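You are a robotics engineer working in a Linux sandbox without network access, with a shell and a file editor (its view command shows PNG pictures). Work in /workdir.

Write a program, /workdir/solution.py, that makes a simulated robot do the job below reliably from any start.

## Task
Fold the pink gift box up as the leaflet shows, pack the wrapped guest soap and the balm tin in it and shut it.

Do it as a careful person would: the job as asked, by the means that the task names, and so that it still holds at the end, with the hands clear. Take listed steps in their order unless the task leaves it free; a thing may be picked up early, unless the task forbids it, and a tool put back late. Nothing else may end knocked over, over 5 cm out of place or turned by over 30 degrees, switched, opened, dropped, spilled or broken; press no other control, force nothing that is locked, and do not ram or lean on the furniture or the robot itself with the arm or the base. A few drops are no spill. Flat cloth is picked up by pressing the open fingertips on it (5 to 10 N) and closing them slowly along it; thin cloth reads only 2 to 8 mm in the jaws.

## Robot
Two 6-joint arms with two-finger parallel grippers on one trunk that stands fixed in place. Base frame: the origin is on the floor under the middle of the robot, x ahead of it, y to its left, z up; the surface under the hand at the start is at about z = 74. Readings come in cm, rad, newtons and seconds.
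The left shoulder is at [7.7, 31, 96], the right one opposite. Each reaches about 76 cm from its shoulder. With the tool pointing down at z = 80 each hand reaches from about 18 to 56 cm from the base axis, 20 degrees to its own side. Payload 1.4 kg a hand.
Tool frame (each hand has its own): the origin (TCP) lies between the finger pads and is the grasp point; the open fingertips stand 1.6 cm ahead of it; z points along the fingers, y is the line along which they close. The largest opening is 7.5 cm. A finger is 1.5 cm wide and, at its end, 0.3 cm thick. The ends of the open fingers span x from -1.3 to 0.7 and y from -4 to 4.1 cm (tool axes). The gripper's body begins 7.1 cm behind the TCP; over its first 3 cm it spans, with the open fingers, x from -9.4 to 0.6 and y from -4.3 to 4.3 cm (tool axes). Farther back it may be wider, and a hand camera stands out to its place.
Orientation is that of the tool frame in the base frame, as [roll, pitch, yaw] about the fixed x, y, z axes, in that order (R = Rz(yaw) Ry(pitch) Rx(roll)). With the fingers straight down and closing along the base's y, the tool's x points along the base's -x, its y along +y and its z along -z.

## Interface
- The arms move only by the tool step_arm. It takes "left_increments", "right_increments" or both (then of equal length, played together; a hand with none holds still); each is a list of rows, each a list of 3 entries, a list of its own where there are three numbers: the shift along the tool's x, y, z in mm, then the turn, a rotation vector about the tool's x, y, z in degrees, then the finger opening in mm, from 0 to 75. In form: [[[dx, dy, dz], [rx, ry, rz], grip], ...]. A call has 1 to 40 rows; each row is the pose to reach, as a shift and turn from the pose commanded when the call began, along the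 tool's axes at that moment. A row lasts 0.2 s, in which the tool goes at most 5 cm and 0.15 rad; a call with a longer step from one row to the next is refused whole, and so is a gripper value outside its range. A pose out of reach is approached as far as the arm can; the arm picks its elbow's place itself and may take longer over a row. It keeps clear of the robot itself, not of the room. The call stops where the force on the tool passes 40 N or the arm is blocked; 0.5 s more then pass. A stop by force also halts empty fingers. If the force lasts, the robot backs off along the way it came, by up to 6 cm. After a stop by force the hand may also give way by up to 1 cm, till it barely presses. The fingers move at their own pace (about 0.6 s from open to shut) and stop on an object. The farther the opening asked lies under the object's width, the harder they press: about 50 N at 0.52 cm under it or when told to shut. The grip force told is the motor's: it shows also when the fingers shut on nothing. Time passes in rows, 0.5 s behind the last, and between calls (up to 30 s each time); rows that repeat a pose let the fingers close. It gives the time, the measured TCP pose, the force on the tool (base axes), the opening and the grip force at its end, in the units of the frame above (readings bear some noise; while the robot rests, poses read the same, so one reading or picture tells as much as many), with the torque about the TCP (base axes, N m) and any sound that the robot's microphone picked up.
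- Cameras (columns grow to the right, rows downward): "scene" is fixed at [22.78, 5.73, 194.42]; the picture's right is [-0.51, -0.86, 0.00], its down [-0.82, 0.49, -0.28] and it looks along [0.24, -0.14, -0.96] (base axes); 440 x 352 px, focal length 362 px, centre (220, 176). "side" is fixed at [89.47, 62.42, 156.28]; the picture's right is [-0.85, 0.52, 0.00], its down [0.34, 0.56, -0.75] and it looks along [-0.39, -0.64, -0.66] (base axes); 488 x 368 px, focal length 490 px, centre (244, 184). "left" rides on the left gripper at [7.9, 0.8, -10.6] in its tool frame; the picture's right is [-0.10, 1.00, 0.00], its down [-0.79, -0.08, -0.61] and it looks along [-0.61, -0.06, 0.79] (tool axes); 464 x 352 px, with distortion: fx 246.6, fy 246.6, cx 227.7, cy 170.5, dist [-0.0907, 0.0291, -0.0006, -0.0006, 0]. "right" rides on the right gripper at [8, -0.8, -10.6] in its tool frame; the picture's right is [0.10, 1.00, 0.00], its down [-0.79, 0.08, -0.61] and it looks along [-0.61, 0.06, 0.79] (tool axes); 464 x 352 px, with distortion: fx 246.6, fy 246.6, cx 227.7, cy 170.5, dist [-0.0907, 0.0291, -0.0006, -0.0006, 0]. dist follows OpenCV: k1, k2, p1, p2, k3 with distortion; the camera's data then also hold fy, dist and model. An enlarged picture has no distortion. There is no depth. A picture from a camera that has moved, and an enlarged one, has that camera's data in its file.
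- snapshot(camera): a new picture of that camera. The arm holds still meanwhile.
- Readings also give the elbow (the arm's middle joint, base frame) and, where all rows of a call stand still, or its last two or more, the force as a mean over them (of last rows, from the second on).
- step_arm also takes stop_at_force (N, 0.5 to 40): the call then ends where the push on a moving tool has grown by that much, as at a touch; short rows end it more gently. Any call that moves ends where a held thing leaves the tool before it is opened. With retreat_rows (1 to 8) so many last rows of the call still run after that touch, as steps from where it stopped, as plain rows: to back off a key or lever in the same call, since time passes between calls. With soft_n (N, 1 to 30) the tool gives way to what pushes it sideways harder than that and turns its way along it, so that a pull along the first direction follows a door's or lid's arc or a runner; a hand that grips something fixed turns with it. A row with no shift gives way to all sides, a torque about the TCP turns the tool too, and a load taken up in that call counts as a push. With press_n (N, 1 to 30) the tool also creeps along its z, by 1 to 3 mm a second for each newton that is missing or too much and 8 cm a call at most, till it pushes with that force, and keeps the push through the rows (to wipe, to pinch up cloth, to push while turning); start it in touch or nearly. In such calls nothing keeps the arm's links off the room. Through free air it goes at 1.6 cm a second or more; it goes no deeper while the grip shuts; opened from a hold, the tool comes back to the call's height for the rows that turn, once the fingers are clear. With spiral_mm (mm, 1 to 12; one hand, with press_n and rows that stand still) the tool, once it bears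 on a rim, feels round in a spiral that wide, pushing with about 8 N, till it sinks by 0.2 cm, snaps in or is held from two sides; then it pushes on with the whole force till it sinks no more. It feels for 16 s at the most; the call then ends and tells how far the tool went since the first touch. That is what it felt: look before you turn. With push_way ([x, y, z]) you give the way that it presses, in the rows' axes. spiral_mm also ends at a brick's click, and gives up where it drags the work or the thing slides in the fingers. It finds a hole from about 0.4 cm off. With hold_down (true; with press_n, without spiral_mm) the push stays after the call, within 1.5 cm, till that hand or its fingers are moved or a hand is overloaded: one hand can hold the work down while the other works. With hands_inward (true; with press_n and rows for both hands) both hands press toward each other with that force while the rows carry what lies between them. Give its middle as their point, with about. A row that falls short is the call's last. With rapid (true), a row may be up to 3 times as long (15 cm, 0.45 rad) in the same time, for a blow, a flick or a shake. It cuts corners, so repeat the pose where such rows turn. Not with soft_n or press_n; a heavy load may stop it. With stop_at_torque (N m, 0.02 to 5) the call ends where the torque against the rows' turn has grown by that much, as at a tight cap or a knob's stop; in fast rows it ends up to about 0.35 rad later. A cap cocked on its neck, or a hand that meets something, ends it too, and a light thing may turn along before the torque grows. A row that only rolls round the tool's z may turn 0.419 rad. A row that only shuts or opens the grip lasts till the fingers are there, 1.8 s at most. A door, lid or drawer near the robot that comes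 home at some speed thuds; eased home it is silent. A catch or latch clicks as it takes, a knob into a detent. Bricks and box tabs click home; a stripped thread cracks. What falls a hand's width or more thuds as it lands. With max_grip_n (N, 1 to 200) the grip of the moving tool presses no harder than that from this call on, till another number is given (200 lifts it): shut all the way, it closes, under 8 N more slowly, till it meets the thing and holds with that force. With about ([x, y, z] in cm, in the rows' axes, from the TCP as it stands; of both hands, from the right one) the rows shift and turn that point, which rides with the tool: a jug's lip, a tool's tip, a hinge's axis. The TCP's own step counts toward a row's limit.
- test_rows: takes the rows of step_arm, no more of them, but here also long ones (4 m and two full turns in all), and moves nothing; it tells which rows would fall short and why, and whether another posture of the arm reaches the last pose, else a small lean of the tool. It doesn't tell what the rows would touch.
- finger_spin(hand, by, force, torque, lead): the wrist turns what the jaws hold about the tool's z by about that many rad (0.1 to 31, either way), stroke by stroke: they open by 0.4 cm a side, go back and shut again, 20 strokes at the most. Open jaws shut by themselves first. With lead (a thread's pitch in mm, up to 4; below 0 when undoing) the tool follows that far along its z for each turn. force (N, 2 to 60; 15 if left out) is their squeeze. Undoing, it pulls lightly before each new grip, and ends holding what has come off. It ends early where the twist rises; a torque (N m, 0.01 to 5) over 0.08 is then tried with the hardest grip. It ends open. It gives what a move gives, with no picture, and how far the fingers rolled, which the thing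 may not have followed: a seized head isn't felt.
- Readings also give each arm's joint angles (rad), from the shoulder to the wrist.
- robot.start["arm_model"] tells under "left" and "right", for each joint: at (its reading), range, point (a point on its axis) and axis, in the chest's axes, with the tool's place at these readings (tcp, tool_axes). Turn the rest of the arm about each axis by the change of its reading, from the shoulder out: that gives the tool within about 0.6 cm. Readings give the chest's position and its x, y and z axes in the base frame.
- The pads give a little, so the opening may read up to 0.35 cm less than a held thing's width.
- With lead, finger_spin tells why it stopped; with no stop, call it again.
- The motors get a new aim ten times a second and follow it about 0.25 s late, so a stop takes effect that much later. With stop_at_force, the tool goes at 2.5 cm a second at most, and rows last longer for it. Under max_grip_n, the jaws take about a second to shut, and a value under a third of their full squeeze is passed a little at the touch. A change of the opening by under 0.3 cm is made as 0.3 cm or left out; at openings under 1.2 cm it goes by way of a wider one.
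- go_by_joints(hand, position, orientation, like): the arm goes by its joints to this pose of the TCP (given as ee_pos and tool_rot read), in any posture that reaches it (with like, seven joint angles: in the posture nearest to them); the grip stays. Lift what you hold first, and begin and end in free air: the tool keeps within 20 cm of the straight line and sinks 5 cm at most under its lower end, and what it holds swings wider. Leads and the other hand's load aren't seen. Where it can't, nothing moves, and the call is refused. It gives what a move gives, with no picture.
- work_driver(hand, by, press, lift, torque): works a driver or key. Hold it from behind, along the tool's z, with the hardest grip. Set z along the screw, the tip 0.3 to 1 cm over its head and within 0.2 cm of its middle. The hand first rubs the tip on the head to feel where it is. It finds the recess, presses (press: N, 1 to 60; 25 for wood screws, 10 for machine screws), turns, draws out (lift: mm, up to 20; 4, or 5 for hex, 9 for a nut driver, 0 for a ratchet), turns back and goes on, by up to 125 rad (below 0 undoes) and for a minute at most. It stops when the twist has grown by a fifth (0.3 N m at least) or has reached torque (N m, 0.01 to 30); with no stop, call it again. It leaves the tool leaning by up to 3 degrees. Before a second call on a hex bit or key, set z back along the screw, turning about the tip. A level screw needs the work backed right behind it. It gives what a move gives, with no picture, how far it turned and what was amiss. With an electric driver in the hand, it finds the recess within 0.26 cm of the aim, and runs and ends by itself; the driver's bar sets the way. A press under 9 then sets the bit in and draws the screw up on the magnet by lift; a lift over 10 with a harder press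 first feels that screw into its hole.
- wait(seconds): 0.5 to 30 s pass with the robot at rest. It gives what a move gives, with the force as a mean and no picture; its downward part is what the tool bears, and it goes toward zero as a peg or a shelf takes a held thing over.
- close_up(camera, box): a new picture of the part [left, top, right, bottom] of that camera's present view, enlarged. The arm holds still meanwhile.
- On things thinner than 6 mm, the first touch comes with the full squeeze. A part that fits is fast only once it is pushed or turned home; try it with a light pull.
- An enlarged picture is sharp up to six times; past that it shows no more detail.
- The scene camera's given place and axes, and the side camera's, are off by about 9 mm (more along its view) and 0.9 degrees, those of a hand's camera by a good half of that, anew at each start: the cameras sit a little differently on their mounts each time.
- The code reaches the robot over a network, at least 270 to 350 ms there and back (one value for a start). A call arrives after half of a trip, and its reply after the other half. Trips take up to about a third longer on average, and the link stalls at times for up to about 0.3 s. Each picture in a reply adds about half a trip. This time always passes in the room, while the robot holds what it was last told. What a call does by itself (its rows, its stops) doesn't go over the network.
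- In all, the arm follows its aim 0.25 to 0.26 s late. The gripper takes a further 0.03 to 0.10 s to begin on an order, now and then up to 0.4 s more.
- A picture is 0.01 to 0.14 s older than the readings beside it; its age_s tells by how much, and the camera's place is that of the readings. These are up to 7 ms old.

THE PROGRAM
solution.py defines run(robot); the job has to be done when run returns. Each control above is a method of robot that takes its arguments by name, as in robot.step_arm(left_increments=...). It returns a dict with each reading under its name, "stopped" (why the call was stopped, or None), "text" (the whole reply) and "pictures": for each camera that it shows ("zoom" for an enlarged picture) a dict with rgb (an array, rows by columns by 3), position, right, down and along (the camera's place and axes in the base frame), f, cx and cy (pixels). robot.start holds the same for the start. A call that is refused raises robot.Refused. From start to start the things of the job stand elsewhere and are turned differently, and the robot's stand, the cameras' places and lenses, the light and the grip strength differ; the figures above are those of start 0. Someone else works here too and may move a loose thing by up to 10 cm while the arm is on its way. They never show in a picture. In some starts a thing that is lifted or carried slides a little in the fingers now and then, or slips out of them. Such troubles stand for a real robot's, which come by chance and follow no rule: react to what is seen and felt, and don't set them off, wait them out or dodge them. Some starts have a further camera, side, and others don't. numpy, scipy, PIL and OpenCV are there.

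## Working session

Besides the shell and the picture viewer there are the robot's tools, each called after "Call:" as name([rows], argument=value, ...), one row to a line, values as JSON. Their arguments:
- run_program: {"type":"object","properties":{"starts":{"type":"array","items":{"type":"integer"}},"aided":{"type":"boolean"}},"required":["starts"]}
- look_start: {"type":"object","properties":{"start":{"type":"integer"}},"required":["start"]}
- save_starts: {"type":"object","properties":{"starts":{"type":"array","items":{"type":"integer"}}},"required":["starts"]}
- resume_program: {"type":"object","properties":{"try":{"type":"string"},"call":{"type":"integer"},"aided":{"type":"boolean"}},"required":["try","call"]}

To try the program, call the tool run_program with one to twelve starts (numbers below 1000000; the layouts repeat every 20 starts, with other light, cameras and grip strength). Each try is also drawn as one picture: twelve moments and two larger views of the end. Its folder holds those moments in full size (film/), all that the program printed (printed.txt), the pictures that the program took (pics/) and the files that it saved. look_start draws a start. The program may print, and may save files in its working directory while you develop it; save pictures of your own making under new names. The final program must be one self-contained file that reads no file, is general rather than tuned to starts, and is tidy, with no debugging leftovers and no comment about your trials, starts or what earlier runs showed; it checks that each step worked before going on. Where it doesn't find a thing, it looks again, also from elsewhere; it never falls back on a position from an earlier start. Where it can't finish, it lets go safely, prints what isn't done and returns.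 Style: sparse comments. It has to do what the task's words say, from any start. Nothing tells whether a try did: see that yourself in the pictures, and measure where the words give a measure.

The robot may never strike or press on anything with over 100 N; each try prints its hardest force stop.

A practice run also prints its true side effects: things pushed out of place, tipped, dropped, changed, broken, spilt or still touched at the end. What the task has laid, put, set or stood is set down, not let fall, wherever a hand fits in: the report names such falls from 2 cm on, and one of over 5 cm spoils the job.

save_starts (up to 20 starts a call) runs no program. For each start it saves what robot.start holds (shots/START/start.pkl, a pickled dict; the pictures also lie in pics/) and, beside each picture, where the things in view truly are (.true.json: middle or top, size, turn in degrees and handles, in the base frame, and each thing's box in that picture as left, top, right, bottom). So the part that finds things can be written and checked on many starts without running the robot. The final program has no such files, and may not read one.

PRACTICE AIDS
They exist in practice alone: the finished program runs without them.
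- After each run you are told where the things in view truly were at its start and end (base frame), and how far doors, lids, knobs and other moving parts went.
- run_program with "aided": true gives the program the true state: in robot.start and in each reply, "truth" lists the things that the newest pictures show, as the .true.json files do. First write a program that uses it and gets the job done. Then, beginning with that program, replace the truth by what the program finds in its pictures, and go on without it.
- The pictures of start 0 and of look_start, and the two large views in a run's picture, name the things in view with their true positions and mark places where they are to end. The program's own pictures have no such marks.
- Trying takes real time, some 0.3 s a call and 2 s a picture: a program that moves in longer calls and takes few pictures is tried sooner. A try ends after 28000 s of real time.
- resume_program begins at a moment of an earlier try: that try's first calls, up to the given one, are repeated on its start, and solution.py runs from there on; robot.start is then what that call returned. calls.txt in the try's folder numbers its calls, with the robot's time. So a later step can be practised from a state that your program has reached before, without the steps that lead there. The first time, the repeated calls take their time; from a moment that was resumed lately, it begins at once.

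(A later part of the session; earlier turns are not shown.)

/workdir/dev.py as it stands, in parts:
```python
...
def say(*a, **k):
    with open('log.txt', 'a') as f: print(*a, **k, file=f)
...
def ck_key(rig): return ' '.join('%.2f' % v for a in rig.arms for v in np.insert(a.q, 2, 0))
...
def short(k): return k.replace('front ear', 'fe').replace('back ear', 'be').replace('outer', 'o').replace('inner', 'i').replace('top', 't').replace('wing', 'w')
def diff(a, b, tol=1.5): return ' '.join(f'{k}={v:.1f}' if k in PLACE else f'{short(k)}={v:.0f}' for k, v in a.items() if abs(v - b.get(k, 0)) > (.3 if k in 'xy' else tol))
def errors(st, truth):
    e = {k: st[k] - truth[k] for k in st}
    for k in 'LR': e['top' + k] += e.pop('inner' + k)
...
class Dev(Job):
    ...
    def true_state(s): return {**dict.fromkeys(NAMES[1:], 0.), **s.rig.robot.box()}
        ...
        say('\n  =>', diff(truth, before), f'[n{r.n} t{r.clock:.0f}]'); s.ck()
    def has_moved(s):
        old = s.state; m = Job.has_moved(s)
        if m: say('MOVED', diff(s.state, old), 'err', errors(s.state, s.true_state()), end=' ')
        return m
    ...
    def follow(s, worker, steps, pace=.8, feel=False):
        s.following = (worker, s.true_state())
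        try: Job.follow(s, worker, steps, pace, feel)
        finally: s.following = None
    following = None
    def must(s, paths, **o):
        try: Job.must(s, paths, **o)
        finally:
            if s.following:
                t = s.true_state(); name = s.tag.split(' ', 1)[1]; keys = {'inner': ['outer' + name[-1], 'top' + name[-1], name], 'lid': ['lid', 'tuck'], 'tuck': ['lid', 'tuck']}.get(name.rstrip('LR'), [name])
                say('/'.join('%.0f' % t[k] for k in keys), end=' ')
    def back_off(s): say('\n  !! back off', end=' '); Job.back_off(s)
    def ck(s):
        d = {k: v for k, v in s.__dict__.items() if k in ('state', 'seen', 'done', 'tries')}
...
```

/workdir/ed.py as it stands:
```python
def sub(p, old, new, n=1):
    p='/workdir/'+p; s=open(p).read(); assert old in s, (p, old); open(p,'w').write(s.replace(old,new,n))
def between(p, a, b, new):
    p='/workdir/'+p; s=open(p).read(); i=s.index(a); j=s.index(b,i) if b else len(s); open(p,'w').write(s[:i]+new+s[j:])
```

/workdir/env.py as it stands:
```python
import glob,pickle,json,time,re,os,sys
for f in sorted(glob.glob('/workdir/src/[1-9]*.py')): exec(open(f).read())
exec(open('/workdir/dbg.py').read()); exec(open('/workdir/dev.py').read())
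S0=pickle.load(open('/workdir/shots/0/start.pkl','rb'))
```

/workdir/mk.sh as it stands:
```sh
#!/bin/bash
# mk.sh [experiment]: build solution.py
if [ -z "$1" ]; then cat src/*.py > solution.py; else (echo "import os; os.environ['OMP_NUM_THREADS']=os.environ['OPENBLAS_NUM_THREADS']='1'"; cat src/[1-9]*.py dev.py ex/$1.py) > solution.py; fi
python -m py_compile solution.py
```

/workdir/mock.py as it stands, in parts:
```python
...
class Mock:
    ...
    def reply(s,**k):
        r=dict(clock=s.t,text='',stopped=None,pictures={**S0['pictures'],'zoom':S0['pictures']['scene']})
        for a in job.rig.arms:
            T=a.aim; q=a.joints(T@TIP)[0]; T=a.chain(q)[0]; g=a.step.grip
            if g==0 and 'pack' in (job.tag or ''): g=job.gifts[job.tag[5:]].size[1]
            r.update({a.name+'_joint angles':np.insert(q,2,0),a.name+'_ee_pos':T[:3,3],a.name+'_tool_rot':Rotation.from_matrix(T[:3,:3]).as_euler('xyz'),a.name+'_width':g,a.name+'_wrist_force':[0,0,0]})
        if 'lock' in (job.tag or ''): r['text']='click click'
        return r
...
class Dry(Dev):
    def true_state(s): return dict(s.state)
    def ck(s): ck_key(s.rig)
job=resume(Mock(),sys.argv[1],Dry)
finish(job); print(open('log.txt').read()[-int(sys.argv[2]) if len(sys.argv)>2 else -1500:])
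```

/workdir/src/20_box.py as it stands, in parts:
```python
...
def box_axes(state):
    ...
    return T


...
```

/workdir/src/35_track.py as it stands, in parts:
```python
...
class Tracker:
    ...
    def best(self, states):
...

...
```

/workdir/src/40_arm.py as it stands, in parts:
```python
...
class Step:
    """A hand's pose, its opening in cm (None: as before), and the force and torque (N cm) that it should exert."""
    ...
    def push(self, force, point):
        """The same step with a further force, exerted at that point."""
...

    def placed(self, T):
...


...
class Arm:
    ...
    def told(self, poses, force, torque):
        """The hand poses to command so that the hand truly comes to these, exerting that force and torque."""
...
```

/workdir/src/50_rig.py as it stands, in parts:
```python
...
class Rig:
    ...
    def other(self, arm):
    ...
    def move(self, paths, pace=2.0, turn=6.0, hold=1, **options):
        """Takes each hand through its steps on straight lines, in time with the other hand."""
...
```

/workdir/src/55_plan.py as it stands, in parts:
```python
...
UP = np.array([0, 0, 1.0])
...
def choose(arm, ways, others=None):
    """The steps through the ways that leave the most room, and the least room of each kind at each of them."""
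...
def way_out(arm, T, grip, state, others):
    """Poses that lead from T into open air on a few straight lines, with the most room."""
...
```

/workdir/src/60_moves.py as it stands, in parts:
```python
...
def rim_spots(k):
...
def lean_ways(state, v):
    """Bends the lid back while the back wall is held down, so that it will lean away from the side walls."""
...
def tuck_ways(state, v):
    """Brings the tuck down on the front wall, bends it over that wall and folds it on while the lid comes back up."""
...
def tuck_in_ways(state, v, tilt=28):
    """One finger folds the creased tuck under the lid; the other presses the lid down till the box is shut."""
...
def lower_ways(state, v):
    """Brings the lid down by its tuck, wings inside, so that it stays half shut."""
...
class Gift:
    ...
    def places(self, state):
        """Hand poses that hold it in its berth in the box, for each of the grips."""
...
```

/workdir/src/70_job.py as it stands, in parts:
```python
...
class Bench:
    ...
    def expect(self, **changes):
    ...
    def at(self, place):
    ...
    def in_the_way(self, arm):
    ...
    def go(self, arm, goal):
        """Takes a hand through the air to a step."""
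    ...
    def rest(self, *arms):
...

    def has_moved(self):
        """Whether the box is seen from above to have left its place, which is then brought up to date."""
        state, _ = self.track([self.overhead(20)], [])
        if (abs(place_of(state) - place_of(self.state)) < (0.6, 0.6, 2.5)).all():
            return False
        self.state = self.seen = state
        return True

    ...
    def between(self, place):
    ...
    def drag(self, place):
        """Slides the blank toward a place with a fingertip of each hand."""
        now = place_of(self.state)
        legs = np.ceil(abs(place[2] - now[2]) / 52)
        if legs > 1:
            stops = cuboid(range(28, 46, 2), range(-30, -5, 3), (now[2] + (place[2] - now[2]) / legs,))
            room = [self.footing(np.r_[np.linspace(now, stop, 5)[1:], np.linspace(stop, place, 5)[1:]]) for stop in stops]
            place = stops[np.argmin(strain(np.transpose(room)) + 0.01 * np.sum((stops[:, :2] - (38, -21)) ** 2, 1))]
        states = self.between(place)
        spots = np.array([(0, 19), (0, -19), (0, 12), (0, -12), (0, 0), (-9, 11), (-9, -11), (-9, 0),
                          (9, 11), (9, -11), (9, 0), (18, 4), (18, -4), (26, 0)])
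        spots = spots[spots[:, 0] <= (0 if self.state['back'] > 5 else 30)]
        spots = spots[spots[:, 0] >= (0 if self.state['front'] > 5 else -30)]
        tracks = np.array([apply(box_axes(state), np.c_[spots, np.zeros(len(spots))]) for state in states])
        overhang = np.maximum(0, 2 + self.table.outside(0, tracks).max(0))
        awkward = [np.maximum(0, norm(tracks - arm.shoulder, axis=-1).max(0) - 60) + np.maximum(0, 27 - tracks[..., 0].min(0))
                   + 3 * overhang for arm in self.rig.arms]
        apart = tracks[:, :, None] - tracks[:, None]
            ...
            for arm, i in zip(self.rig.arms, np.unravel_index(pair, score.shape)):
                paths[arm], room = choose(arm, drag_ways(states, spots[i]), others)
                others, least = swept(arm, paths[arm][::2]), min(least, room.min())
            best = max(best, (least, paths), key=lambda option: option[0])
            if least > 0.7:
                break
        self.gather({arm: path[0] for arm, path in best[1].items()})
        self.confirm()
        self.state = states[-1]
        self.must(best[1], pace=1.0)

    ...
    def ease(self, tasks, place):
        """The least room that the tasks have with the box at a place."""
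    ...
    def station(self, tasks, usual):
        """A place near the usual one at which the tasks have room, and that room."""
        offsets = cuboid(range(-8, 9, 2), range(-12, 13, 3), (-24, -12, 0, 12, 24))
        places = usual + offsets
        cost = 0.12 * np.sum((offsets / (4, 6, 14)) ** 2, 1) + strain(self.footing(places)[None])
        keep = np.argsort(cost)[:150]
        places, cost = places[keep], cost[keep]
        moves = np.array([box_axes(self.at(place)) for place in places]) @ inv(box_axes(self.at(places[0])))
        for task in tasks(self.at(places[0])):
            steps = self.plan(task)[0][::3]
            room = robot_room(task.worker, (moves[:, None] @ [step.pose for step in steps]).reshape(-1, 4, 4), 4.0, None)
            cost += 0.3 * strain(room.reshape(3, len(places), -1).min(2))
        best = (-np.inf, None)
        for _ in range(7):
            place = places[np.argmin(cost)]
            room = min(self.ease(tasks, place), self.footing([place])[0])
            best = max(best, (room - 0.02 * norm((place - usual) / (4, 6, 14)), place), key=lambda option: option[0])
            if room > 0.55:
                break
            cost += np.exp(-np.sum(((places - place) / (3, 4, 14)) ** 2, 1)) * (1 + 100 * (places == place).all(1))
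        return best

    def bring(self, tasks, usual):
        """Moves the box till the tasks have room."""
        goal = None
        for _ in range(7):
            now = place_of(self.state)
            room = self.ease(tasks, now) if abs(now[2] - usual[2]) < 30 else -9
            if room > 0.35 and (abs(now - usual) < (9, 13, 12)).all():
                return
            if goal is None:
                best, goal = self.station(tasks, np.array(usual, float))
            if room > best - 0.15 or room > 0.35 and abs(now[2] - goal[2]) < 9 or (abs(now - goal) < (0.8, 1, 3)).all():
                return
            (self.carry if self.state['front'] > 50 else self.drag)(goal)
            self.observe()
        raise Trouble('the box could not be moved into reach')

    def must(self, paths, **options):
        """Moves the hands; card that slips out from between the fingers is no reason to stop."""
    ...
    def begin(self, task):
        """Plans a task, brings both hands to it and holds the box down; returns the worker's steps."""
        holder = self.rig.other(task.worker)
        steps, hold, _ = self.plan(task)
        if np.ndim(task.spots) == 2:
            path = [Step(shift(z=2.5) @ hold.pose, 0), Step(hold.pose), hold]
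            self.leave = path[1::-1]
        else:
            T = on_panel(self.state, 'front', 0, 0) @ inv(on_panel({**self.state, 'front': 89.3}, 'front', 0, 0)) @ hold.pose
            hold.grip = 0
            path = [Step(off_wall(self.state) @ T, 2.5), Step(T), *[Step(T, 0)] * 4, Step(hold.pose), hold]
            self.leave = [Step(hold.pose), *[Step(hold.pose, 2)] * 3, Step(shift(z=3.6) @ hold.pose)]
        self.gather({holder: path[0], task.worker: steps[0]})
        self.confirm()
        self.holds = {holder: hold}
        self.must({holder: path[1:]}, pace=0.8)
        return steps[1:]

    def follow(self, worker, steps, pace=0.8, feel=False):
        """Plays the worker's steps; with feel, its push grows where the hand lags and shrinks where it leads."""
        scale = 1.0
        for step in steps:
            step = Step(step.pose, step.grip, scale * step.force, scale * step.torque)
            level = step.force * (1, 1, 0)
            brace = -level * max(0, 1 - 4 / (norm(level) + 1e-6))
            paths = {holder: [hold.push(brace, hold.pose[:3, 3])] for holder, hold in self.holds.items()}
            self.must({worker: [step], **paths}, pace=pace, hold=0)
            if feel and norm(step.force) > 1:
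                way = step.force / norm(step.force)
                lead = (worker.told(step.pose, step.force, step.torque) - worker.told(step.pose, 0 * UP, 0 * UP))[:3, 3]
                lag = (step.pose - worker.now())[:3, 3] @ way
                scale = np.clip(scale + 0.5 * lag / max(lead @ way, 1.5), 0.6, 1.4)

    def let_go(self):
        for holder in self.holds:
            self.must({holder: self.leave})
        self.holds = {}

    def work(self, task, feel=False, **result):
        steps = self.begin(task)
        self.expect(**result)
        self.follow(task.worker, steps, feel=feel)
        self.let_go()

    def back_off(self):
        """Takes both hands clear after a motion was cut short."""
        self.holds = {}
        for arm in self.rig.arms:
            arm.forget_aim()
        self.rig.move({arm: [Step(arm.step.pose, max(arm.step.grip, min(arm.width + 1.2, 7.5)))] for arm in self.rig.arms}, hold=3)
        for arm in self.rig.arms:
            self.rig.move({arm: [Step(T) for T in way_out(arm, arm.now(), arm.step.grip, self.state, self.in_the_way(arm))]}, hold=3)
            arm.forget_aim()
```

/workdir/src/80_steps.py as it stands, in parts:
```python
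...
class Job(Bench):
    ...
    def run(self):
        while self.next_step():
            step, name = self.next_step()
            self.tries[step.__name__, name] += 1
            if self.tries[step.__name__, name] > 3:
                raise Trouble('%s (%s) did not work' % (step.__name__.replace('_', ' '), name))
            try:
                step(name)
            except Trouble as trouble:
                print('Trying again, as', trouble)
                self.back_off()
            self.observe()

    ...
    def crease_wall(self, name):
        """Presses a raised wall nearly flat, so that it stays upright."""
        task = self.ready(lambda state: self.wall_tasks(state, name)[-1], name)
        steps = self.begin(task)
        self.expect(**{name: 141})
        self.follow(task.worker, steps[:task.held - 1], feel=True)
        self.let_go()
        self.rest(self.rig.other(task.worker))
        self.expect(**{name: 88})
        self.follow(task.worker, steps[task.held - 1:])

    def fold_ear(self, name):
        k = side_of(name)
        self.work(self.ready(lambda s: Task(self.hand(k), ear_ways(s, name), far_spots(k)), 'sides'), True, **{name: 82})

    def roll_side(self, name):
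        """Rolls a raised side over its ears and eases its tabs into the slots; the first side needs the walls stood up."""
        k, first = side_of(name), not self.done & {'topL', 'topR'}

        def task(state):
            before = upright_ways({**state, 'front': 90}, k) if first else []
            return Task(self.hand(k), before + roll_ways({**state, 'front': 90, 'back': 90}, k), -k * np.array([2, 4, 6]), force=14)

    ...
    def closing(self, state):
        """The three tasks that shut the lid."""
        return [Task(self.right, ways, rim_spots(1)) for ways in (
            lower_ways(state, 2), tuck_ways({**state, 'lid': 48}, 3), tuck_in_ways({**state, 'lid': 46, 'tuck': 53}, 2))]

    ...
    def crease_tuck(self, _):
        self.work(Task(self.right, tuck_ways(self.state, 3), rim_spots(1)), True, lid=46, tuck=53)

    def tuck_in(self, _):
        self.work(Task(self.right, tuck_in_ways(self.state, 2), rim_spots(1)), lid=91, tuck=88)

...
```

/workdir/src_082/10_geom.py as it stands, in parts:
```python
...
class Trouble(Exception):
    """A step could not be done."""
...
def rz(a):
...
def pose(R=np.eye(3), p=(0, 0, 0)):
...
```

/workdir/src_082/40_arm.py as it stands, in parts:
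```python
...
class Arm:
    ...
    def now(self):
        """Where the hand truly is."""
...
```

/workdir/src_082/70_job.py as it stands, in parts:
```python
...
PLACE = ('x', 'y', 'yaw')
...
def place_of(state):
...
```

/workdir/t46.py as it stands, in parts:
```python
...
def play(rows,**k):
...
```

```bash
cd /workdir; export OMP_NUM_THREADS=1 OPENBLAS_NUM_THREADS=1; python - <<'EOF'
from ed import *
p='src/70_job.py'
sub(p,"""    def has_moved(self):
        \"\"\"Whether the box is seen from above to have left its place, which is then brought up to date.\"\"\"
        state, _ = self.track([self.overhead(20)], [])
        if (abs(place_of(state) - place_of(self.state)) < (0.6, 0.6, 2.5)).all():""","""    def has_moved(self, least=0.6):
        \"\"\"Whether the box is seen from above to have left its place, which is then brought up to date.\"\"\"
        state, _ = self.track([self.overhead(20)], [])
        if (abs(place_of(state) - place_of(self.state)) < least * np.array([1, 1, 4])).all():""")
sub(p,"""        states = self.between(place)
        spots = np.array([(0, 19)""","""        states = self.between(place + (0, 0, np.clip(place[2] - now[2], -9, 9)))
        spots = np.array([(0, 19)""")
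sub(p,"""        self.state = states[-1]
        self.must(best[1], pace=1.0)""","""        self.state = self.at(place)
        self.must(best[1], pace=1.0)""")
sub(p,"(-24, -12, 0, 12, 24))","range(-36, 37, 12))")
sub(p,"keep = np.argsort(cost)[:150]","keep = np.argsort(cost)[:220]")
sub(p,"""        for _ in range(7):
            place = places[np.argmin(cost)]""","""        for attempt in range(20):
            place = places[np.argmin(cost)]""")
sub(p,"            if room > 0.55:\n","            if room > 0.6 or attempt > 5 and best[0] > 0.28:\n")
sub(p,"if room > 0.35 and (abs(now - usual)","if room > 0.5 and (abs(now - usual)")
sub(p,"or room > 0.35 and abs(now[2]","or room > 0.5 and abs(now[2]")
sub(p,"room = self.ease(tasks, now) if abs(now[2] - usual[2]) < 30 else -9","room = self.ease(tasks, now) if abs(now[2] - usual[2]) < 42 else -9")
sub(p,"""        goal = None
        for _ in range(7):""","""        goal = None
        for _ in range(9):""")
between(p,"        self.must({holder: path[1:]}, pace=0.8)\n","    def let_go(","""        self.must({holder: path[1:]}, pace=0.8)
        if np.ndim(task.spots) == 1:
            self.expect(front=89.3)
        before = box_axes(self.state)
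        if self.has_moved(0.3):
            steps = [step.placed(box_axes(self.state) @ inv(before)) for step in steps]
            if norm((steps[0].pose - task.worker.step.pose)[:3, 3]) > 3.5:
                raise Trouble('the box has moved')
            self.must({task.worker: steps[:1]}, pace=0.8, hold=2, free=True)
        return steps[1:]

    def follow(self, worker, steps, pace=0.8, feel=False):
        \"\"\"Plays the worker's steps, and takes them back if it is held up; with feel, its push grows where it lags.\"\"\"
        scale, trail = 1.0, [Step(worker.now(), worker.step.grip)]
        for step in steps:
            step = Step(step.pose, step.grip, scale * step.force, scale * step.torque)
            level = step.force * (1, 1, 0)
            brace = -level * max(0, 1 - 4 / (norm(level) + 1e-6))
            paths = {holder: [hold.push(brace, hold.pose[:3, 3])] for holder, hold in self.holds.items()}
            try:
                self.must({worker: [step], **paths}, pace=pace, hold=0)
                lag = (step.pose - worker.now())[:3, 3]
                if norm(lag) > 4.5 or worker.width > step.grip + 1.5:
                    raise Trouble('the %s hand was held up' % worker.name)
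            except Trouble:
                self.state = {**self.seen, **{key: self.state[key] for key in PLACE}}
                self.rig.move({worker: [Step(worker.now(), worker.width + 0.2)] + trail[::-1]}, pace=pace)
                raise
            trail.append(Step(worker.now(), max(step.grip, worker.width)))
            if feel and norm(step.force) > 1:
                way = step.force / norm(step.force)
                lead = (worker.told(step.pose, step.force, step.torque) - worker.told(step.pose, 0 * UP, 0 * UP))[:3, 3]
                scale = np.clip(scale + 0.5 * (lag @ way) / max(lead @ way, 1.5), 0.6, 1.4)

""")
between(p,"    def back_off(self):","\0" ,"") if False else None
s=open(p).read(); i=s.index("    def back_off(self):")
s=s[:i]+'''    def back_off(self):
        """Takes both hands clear after a motion was cut short."""
        for holder in self.holds:
            self.rig.move({holder: self.leave})
        self.holds = {}
        for arm in self.rig.arms:
            grip = min(arm.width + 1.2, 7.5) if arm.width > arm.step.grip + 0.15 else arm.step.grip
            self.rig.play({arm: [Step(arm.now(), grip)] * 4})
            path = way_out(arm, arm.now(), grip, self.state, self.in_the_way(arm))
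            self.rig.move({arm: [Step(T) for T in path]}, pace=1.0, hold=2, free=True)


'''
open(p,'w').write(s)
p='src/80_steps.py'
sub(p,"if self.tries[step.__name__, name] > 3:","if self.tries[step.__name__, name] > 4:")
sub(p,"""        self.rest(self.rig.other(task.worker))
        self.expect(**{name: 88})
        self.follow(task.worker, steps[task.held - 1:])
""","""        self.rest(self.rig.other(task.worker))
        self.follow(task.worker, steps[task.held - 1:task.held])
        if name == 'back' and self.state['lid'] > -3:
            self.lean_lid(self.rig.other(task.worker))
        self.expect(**{name: 88})
        self.follow(task.worker, steps[task.held:])

    def lean_lid(self, arm):
        self.expect(back=150)
        steps, _ = choose(arm, lean_ways(self.state, 0), self.in_the_way(arm))
        self.go(arm, steps[0])
        self.expect(lid=-6)
        self.follow(arm, steps[1:])
        self.rest(arm)
""")
sub(p,"rim_spots(1)) for ways in (","rim_spots(1), force=22) for ways in (")
sub(p,"lower_ways(state, 2), tuck_ways({**state, 'lid': 48}, 3), tuck_in_ways({**state, 'lid': 46, 'tuck': 53}, 2))]","lower_ways(state, 3), tuck_ways({**state, 'lid': 48}, 4), tuck_in_ways({**state, 'lid': 46, 'tuck': 53}, 3))]")
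sub(p,"tuck_ways(self.state, 3), rim_spots(1))","tuck_ways(self.state, 4), rim_spots(1), force=22)")
sub(p,"tuck_in_ways(self.state, 2), rim_spots(1))","tuck_in_ways(self.state, 3), rim_spots(1), force=22)")
p='dev.py'
sub(p,"""    def has_moved(s):
        old = s.state; m = Job.has_moved(s)
        if m: say('MOVED', diff(s.state, old), 'err', errors(s.state, s.true_state()), end=' ')""","""    def has_moved(s, *a):
        old = s.state; m = Job.has_moved(s, *a)
        if m: say('MOVED', (place_of(s.state) - place_of(old)).round(1), 'err', (place_of(s.state) - place_of(s.true_state())).round(1), end=' ')""")
sub(p,"""        s.following = (worker, s.true_state())
        try: Job.follow(s, worker, steps, pace, feel)
        finally: s.following = None""","""        s.following = (worker, s.true_state()); s.lag = 0; s.wide = 0
        try: Job.follow(s, worker, steps, pace, feel)
        finally: s.following = None; say('lag%.1f' % s.lag + ('w%.1f' % s.wide) * bool(s.wide > .6), end=' ')""")
sub(p,"""                say('/'.join(""","""                w = s.following[0]; s.lag = max(s.lag, norm((w.step.pose - w.now())[:3, 3])); s.wide = max(s.wide, w.width - w.step.grip)
                if name == 'back' and w is s.left: keys = ['back', 'lid']
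                say('/'.join(""")
p='mock.py'
sub(p,"    def ck(s): ck_key(s.rig)","""    def ck(s): ck_key(s.rig)
    def track(s,views,free): return dict(s.state),True
    def overhead(s,m): return None
    def spot(s,gift,views,centre,reach,cell=.25):
        if gift.pose is None: gift.pose=pose(rz(20),(36,12+6*gift.round,74.6))
        return True""")
EOF
time python mock.py 082_start1/ck_0148.pkl 2500 2>&1 | tail -50 | cut -c1-200
```

```text
Trying again, as the right hand was held up
Trying again, as the right hand was held up
Trying again, as the right hand was held up
Trying again, as the right hand was held up
FAILED crease wall (back) did not work crease_wall back t=137 n=293 cpu=24 {('crease_wall', 'back'): 5}
# crease_wall back room [1.2 3.1 2.  1. ] [0.9 4.1 1.4 0.9] 141 141 141 141 141 141 141 141 lag1.0 141 lag3.2 150/-6 150/-6 150/-6 150/-6 150/-6 150/-6 150/-6 lag1.3 88 lag4.7 
  !! back off 
  =>  [n185 t35]
# crease_wall back room [1.2 3.1 2.  1. ] [0.9 4.1 1.4 0.9] 141 141 141 141 141 141 141 141 lag1.0 141 lag3.2 150/-6 150/-6 150/-6 150/-6 150/-6 150/-6 150/-6 lag1.3 88 lag4.7 
  !! back off 
  =>  [n221 t69]
# crease_wall back room [1.2 3.1 2.  1. ] [0.9 4.1 1.4 0.9] 141 141 141 141 141 141 141 141 lag1.0 141 lag3.2 150/-6 150/-6 150/-6 150/-6 150/-6 150/-6 150/-6 lag1.3 88 lag4.7 
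  !! back off 
  =>  [n257 t103]
# crease_wall back room [1.2 3.1 2.  1. ] [0.9 4.1 1.4 0.9] 141 141 141 141 141 141 141 141 lag1.0 141 lag3.2 150/-6 150/-6 150/-6 150/-6 150/-6 150/-6 150/-6 lag1.3 88 lag4.7 
  !! back off 
  =>  [n293 t137]
# crease_wall back 
real	0m24.203s
user	0m23.673s
sys	0m0.509s
```

```bash
cd /workdir; export OMP_NUM_THREADS=1 OPENBLAS_NUM_THREADS=1; sed -i 's/T=a.aim; q=/T=a.order(Step(a.step.pose)); q=/' mock.py; time python mock.py 082_start1/ck_0148.pkl 9000 2>&1 | sed -E 's/( [0-9\/-]+){4,} / .. /g' | grep -v '=>' | tail -50 | cut -c1-170
```

```text
DONE None t=495 n=699 cpu=86 {}
# crease_wall back room [1.2 3.1 2.  1. ] [0.9 4.1 1.4 0.9] .. lag0.0 141 lag0.0 .. lag0.0 .. lag0.0 
# raise_wall front drag [ 41. -13. -62.] 
room [ 1.5  1.5  2.  -0. ] [0.7 1.1 0.6 0.3] .. lag0.0 
# crease_wall front room [1.6 1.6 1.6 1. ] [1.2 1.  0.5 0.7] .. lag0.0 141 lag0.0 .. lag0.0 
# fold_ear front earL carry [ 38. -21.   0.] 
room [2.6 1.2 2.  0.7] [2.1 3.7 1.9 0.9] .. lag0.0 
# fold_ear back earL room [1.2 2.5 2.  0.4] [1.3 5.5 1.8 1. ] .. lag0.0 
# fold_ear front earR room [1.8 2.4 2.  1. ] [0.7 3.1 1.  0.9] .. lag0.0 
# fold_ear back earR room [1.8 3.9 2.  0.8] [0.7 3.1 0.5 0.9] .. lag0.0 
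# raise_side outerL room [2.2 3.  1.3 0.6] [1.4 0.8 1.7 1. ] .. lag0.0 
# roll_side innerL room [1.  1.3 2.  0.2] [0.9 3.4 1.  1.4] .. lag0.0 .. lag0.0 
# lock_side topL  [435]>> click click  [436]>> click click  [437]>> click click  [438]>> click click  [439]>> click click  [440]>> click click  [441]>> click click  [442]
# raise_side outerR room [1.1 2.1 2.  0.5] [0.7 1.7 0.5 0.4] .. lag0.0 
# roll_side innerR room [0.9 1.4 2.  0.1] [1.  2.2 1.4 2.7] .. lag0.0 
# lock_side topR  [511]>> click click  [512]>> click click  [513]>> click click  [514]>> click click  [515]>> click click  [516]>> click click  [517]>> click click  [518]
# pack tin carry [36. -6.  0.] 

# pack soap 
# fold_wing wingL room [1.8 1.5 2.  1.2] [0.9 2.1 1.9 1. ] .. lag0.0 
# fold_wing wingR room [1.2 1.5 2.  1.3] [1.  2.1 1.9 0.6] .. lag0.0 
# lower_lid lid room [1.6 1.9 2.  0.8] [1.  4.4 1.4 0.9] .. lag0.0 
# crease_tuck tuck room [2.1 1.2 2.  1.2] [1.  4.4 1.2 2.6] .. lag0.0 
# tuck_in tuck room [2.1 1.  2.  1.7] [0.5 4.4 0.5 3.2] .. lag0.0 

real	1m25.801s
user	1m25.298s
sys	0m0.473s
```

```bash
cd /workdir; ./mk.sh full
```

```text
(no output)
```

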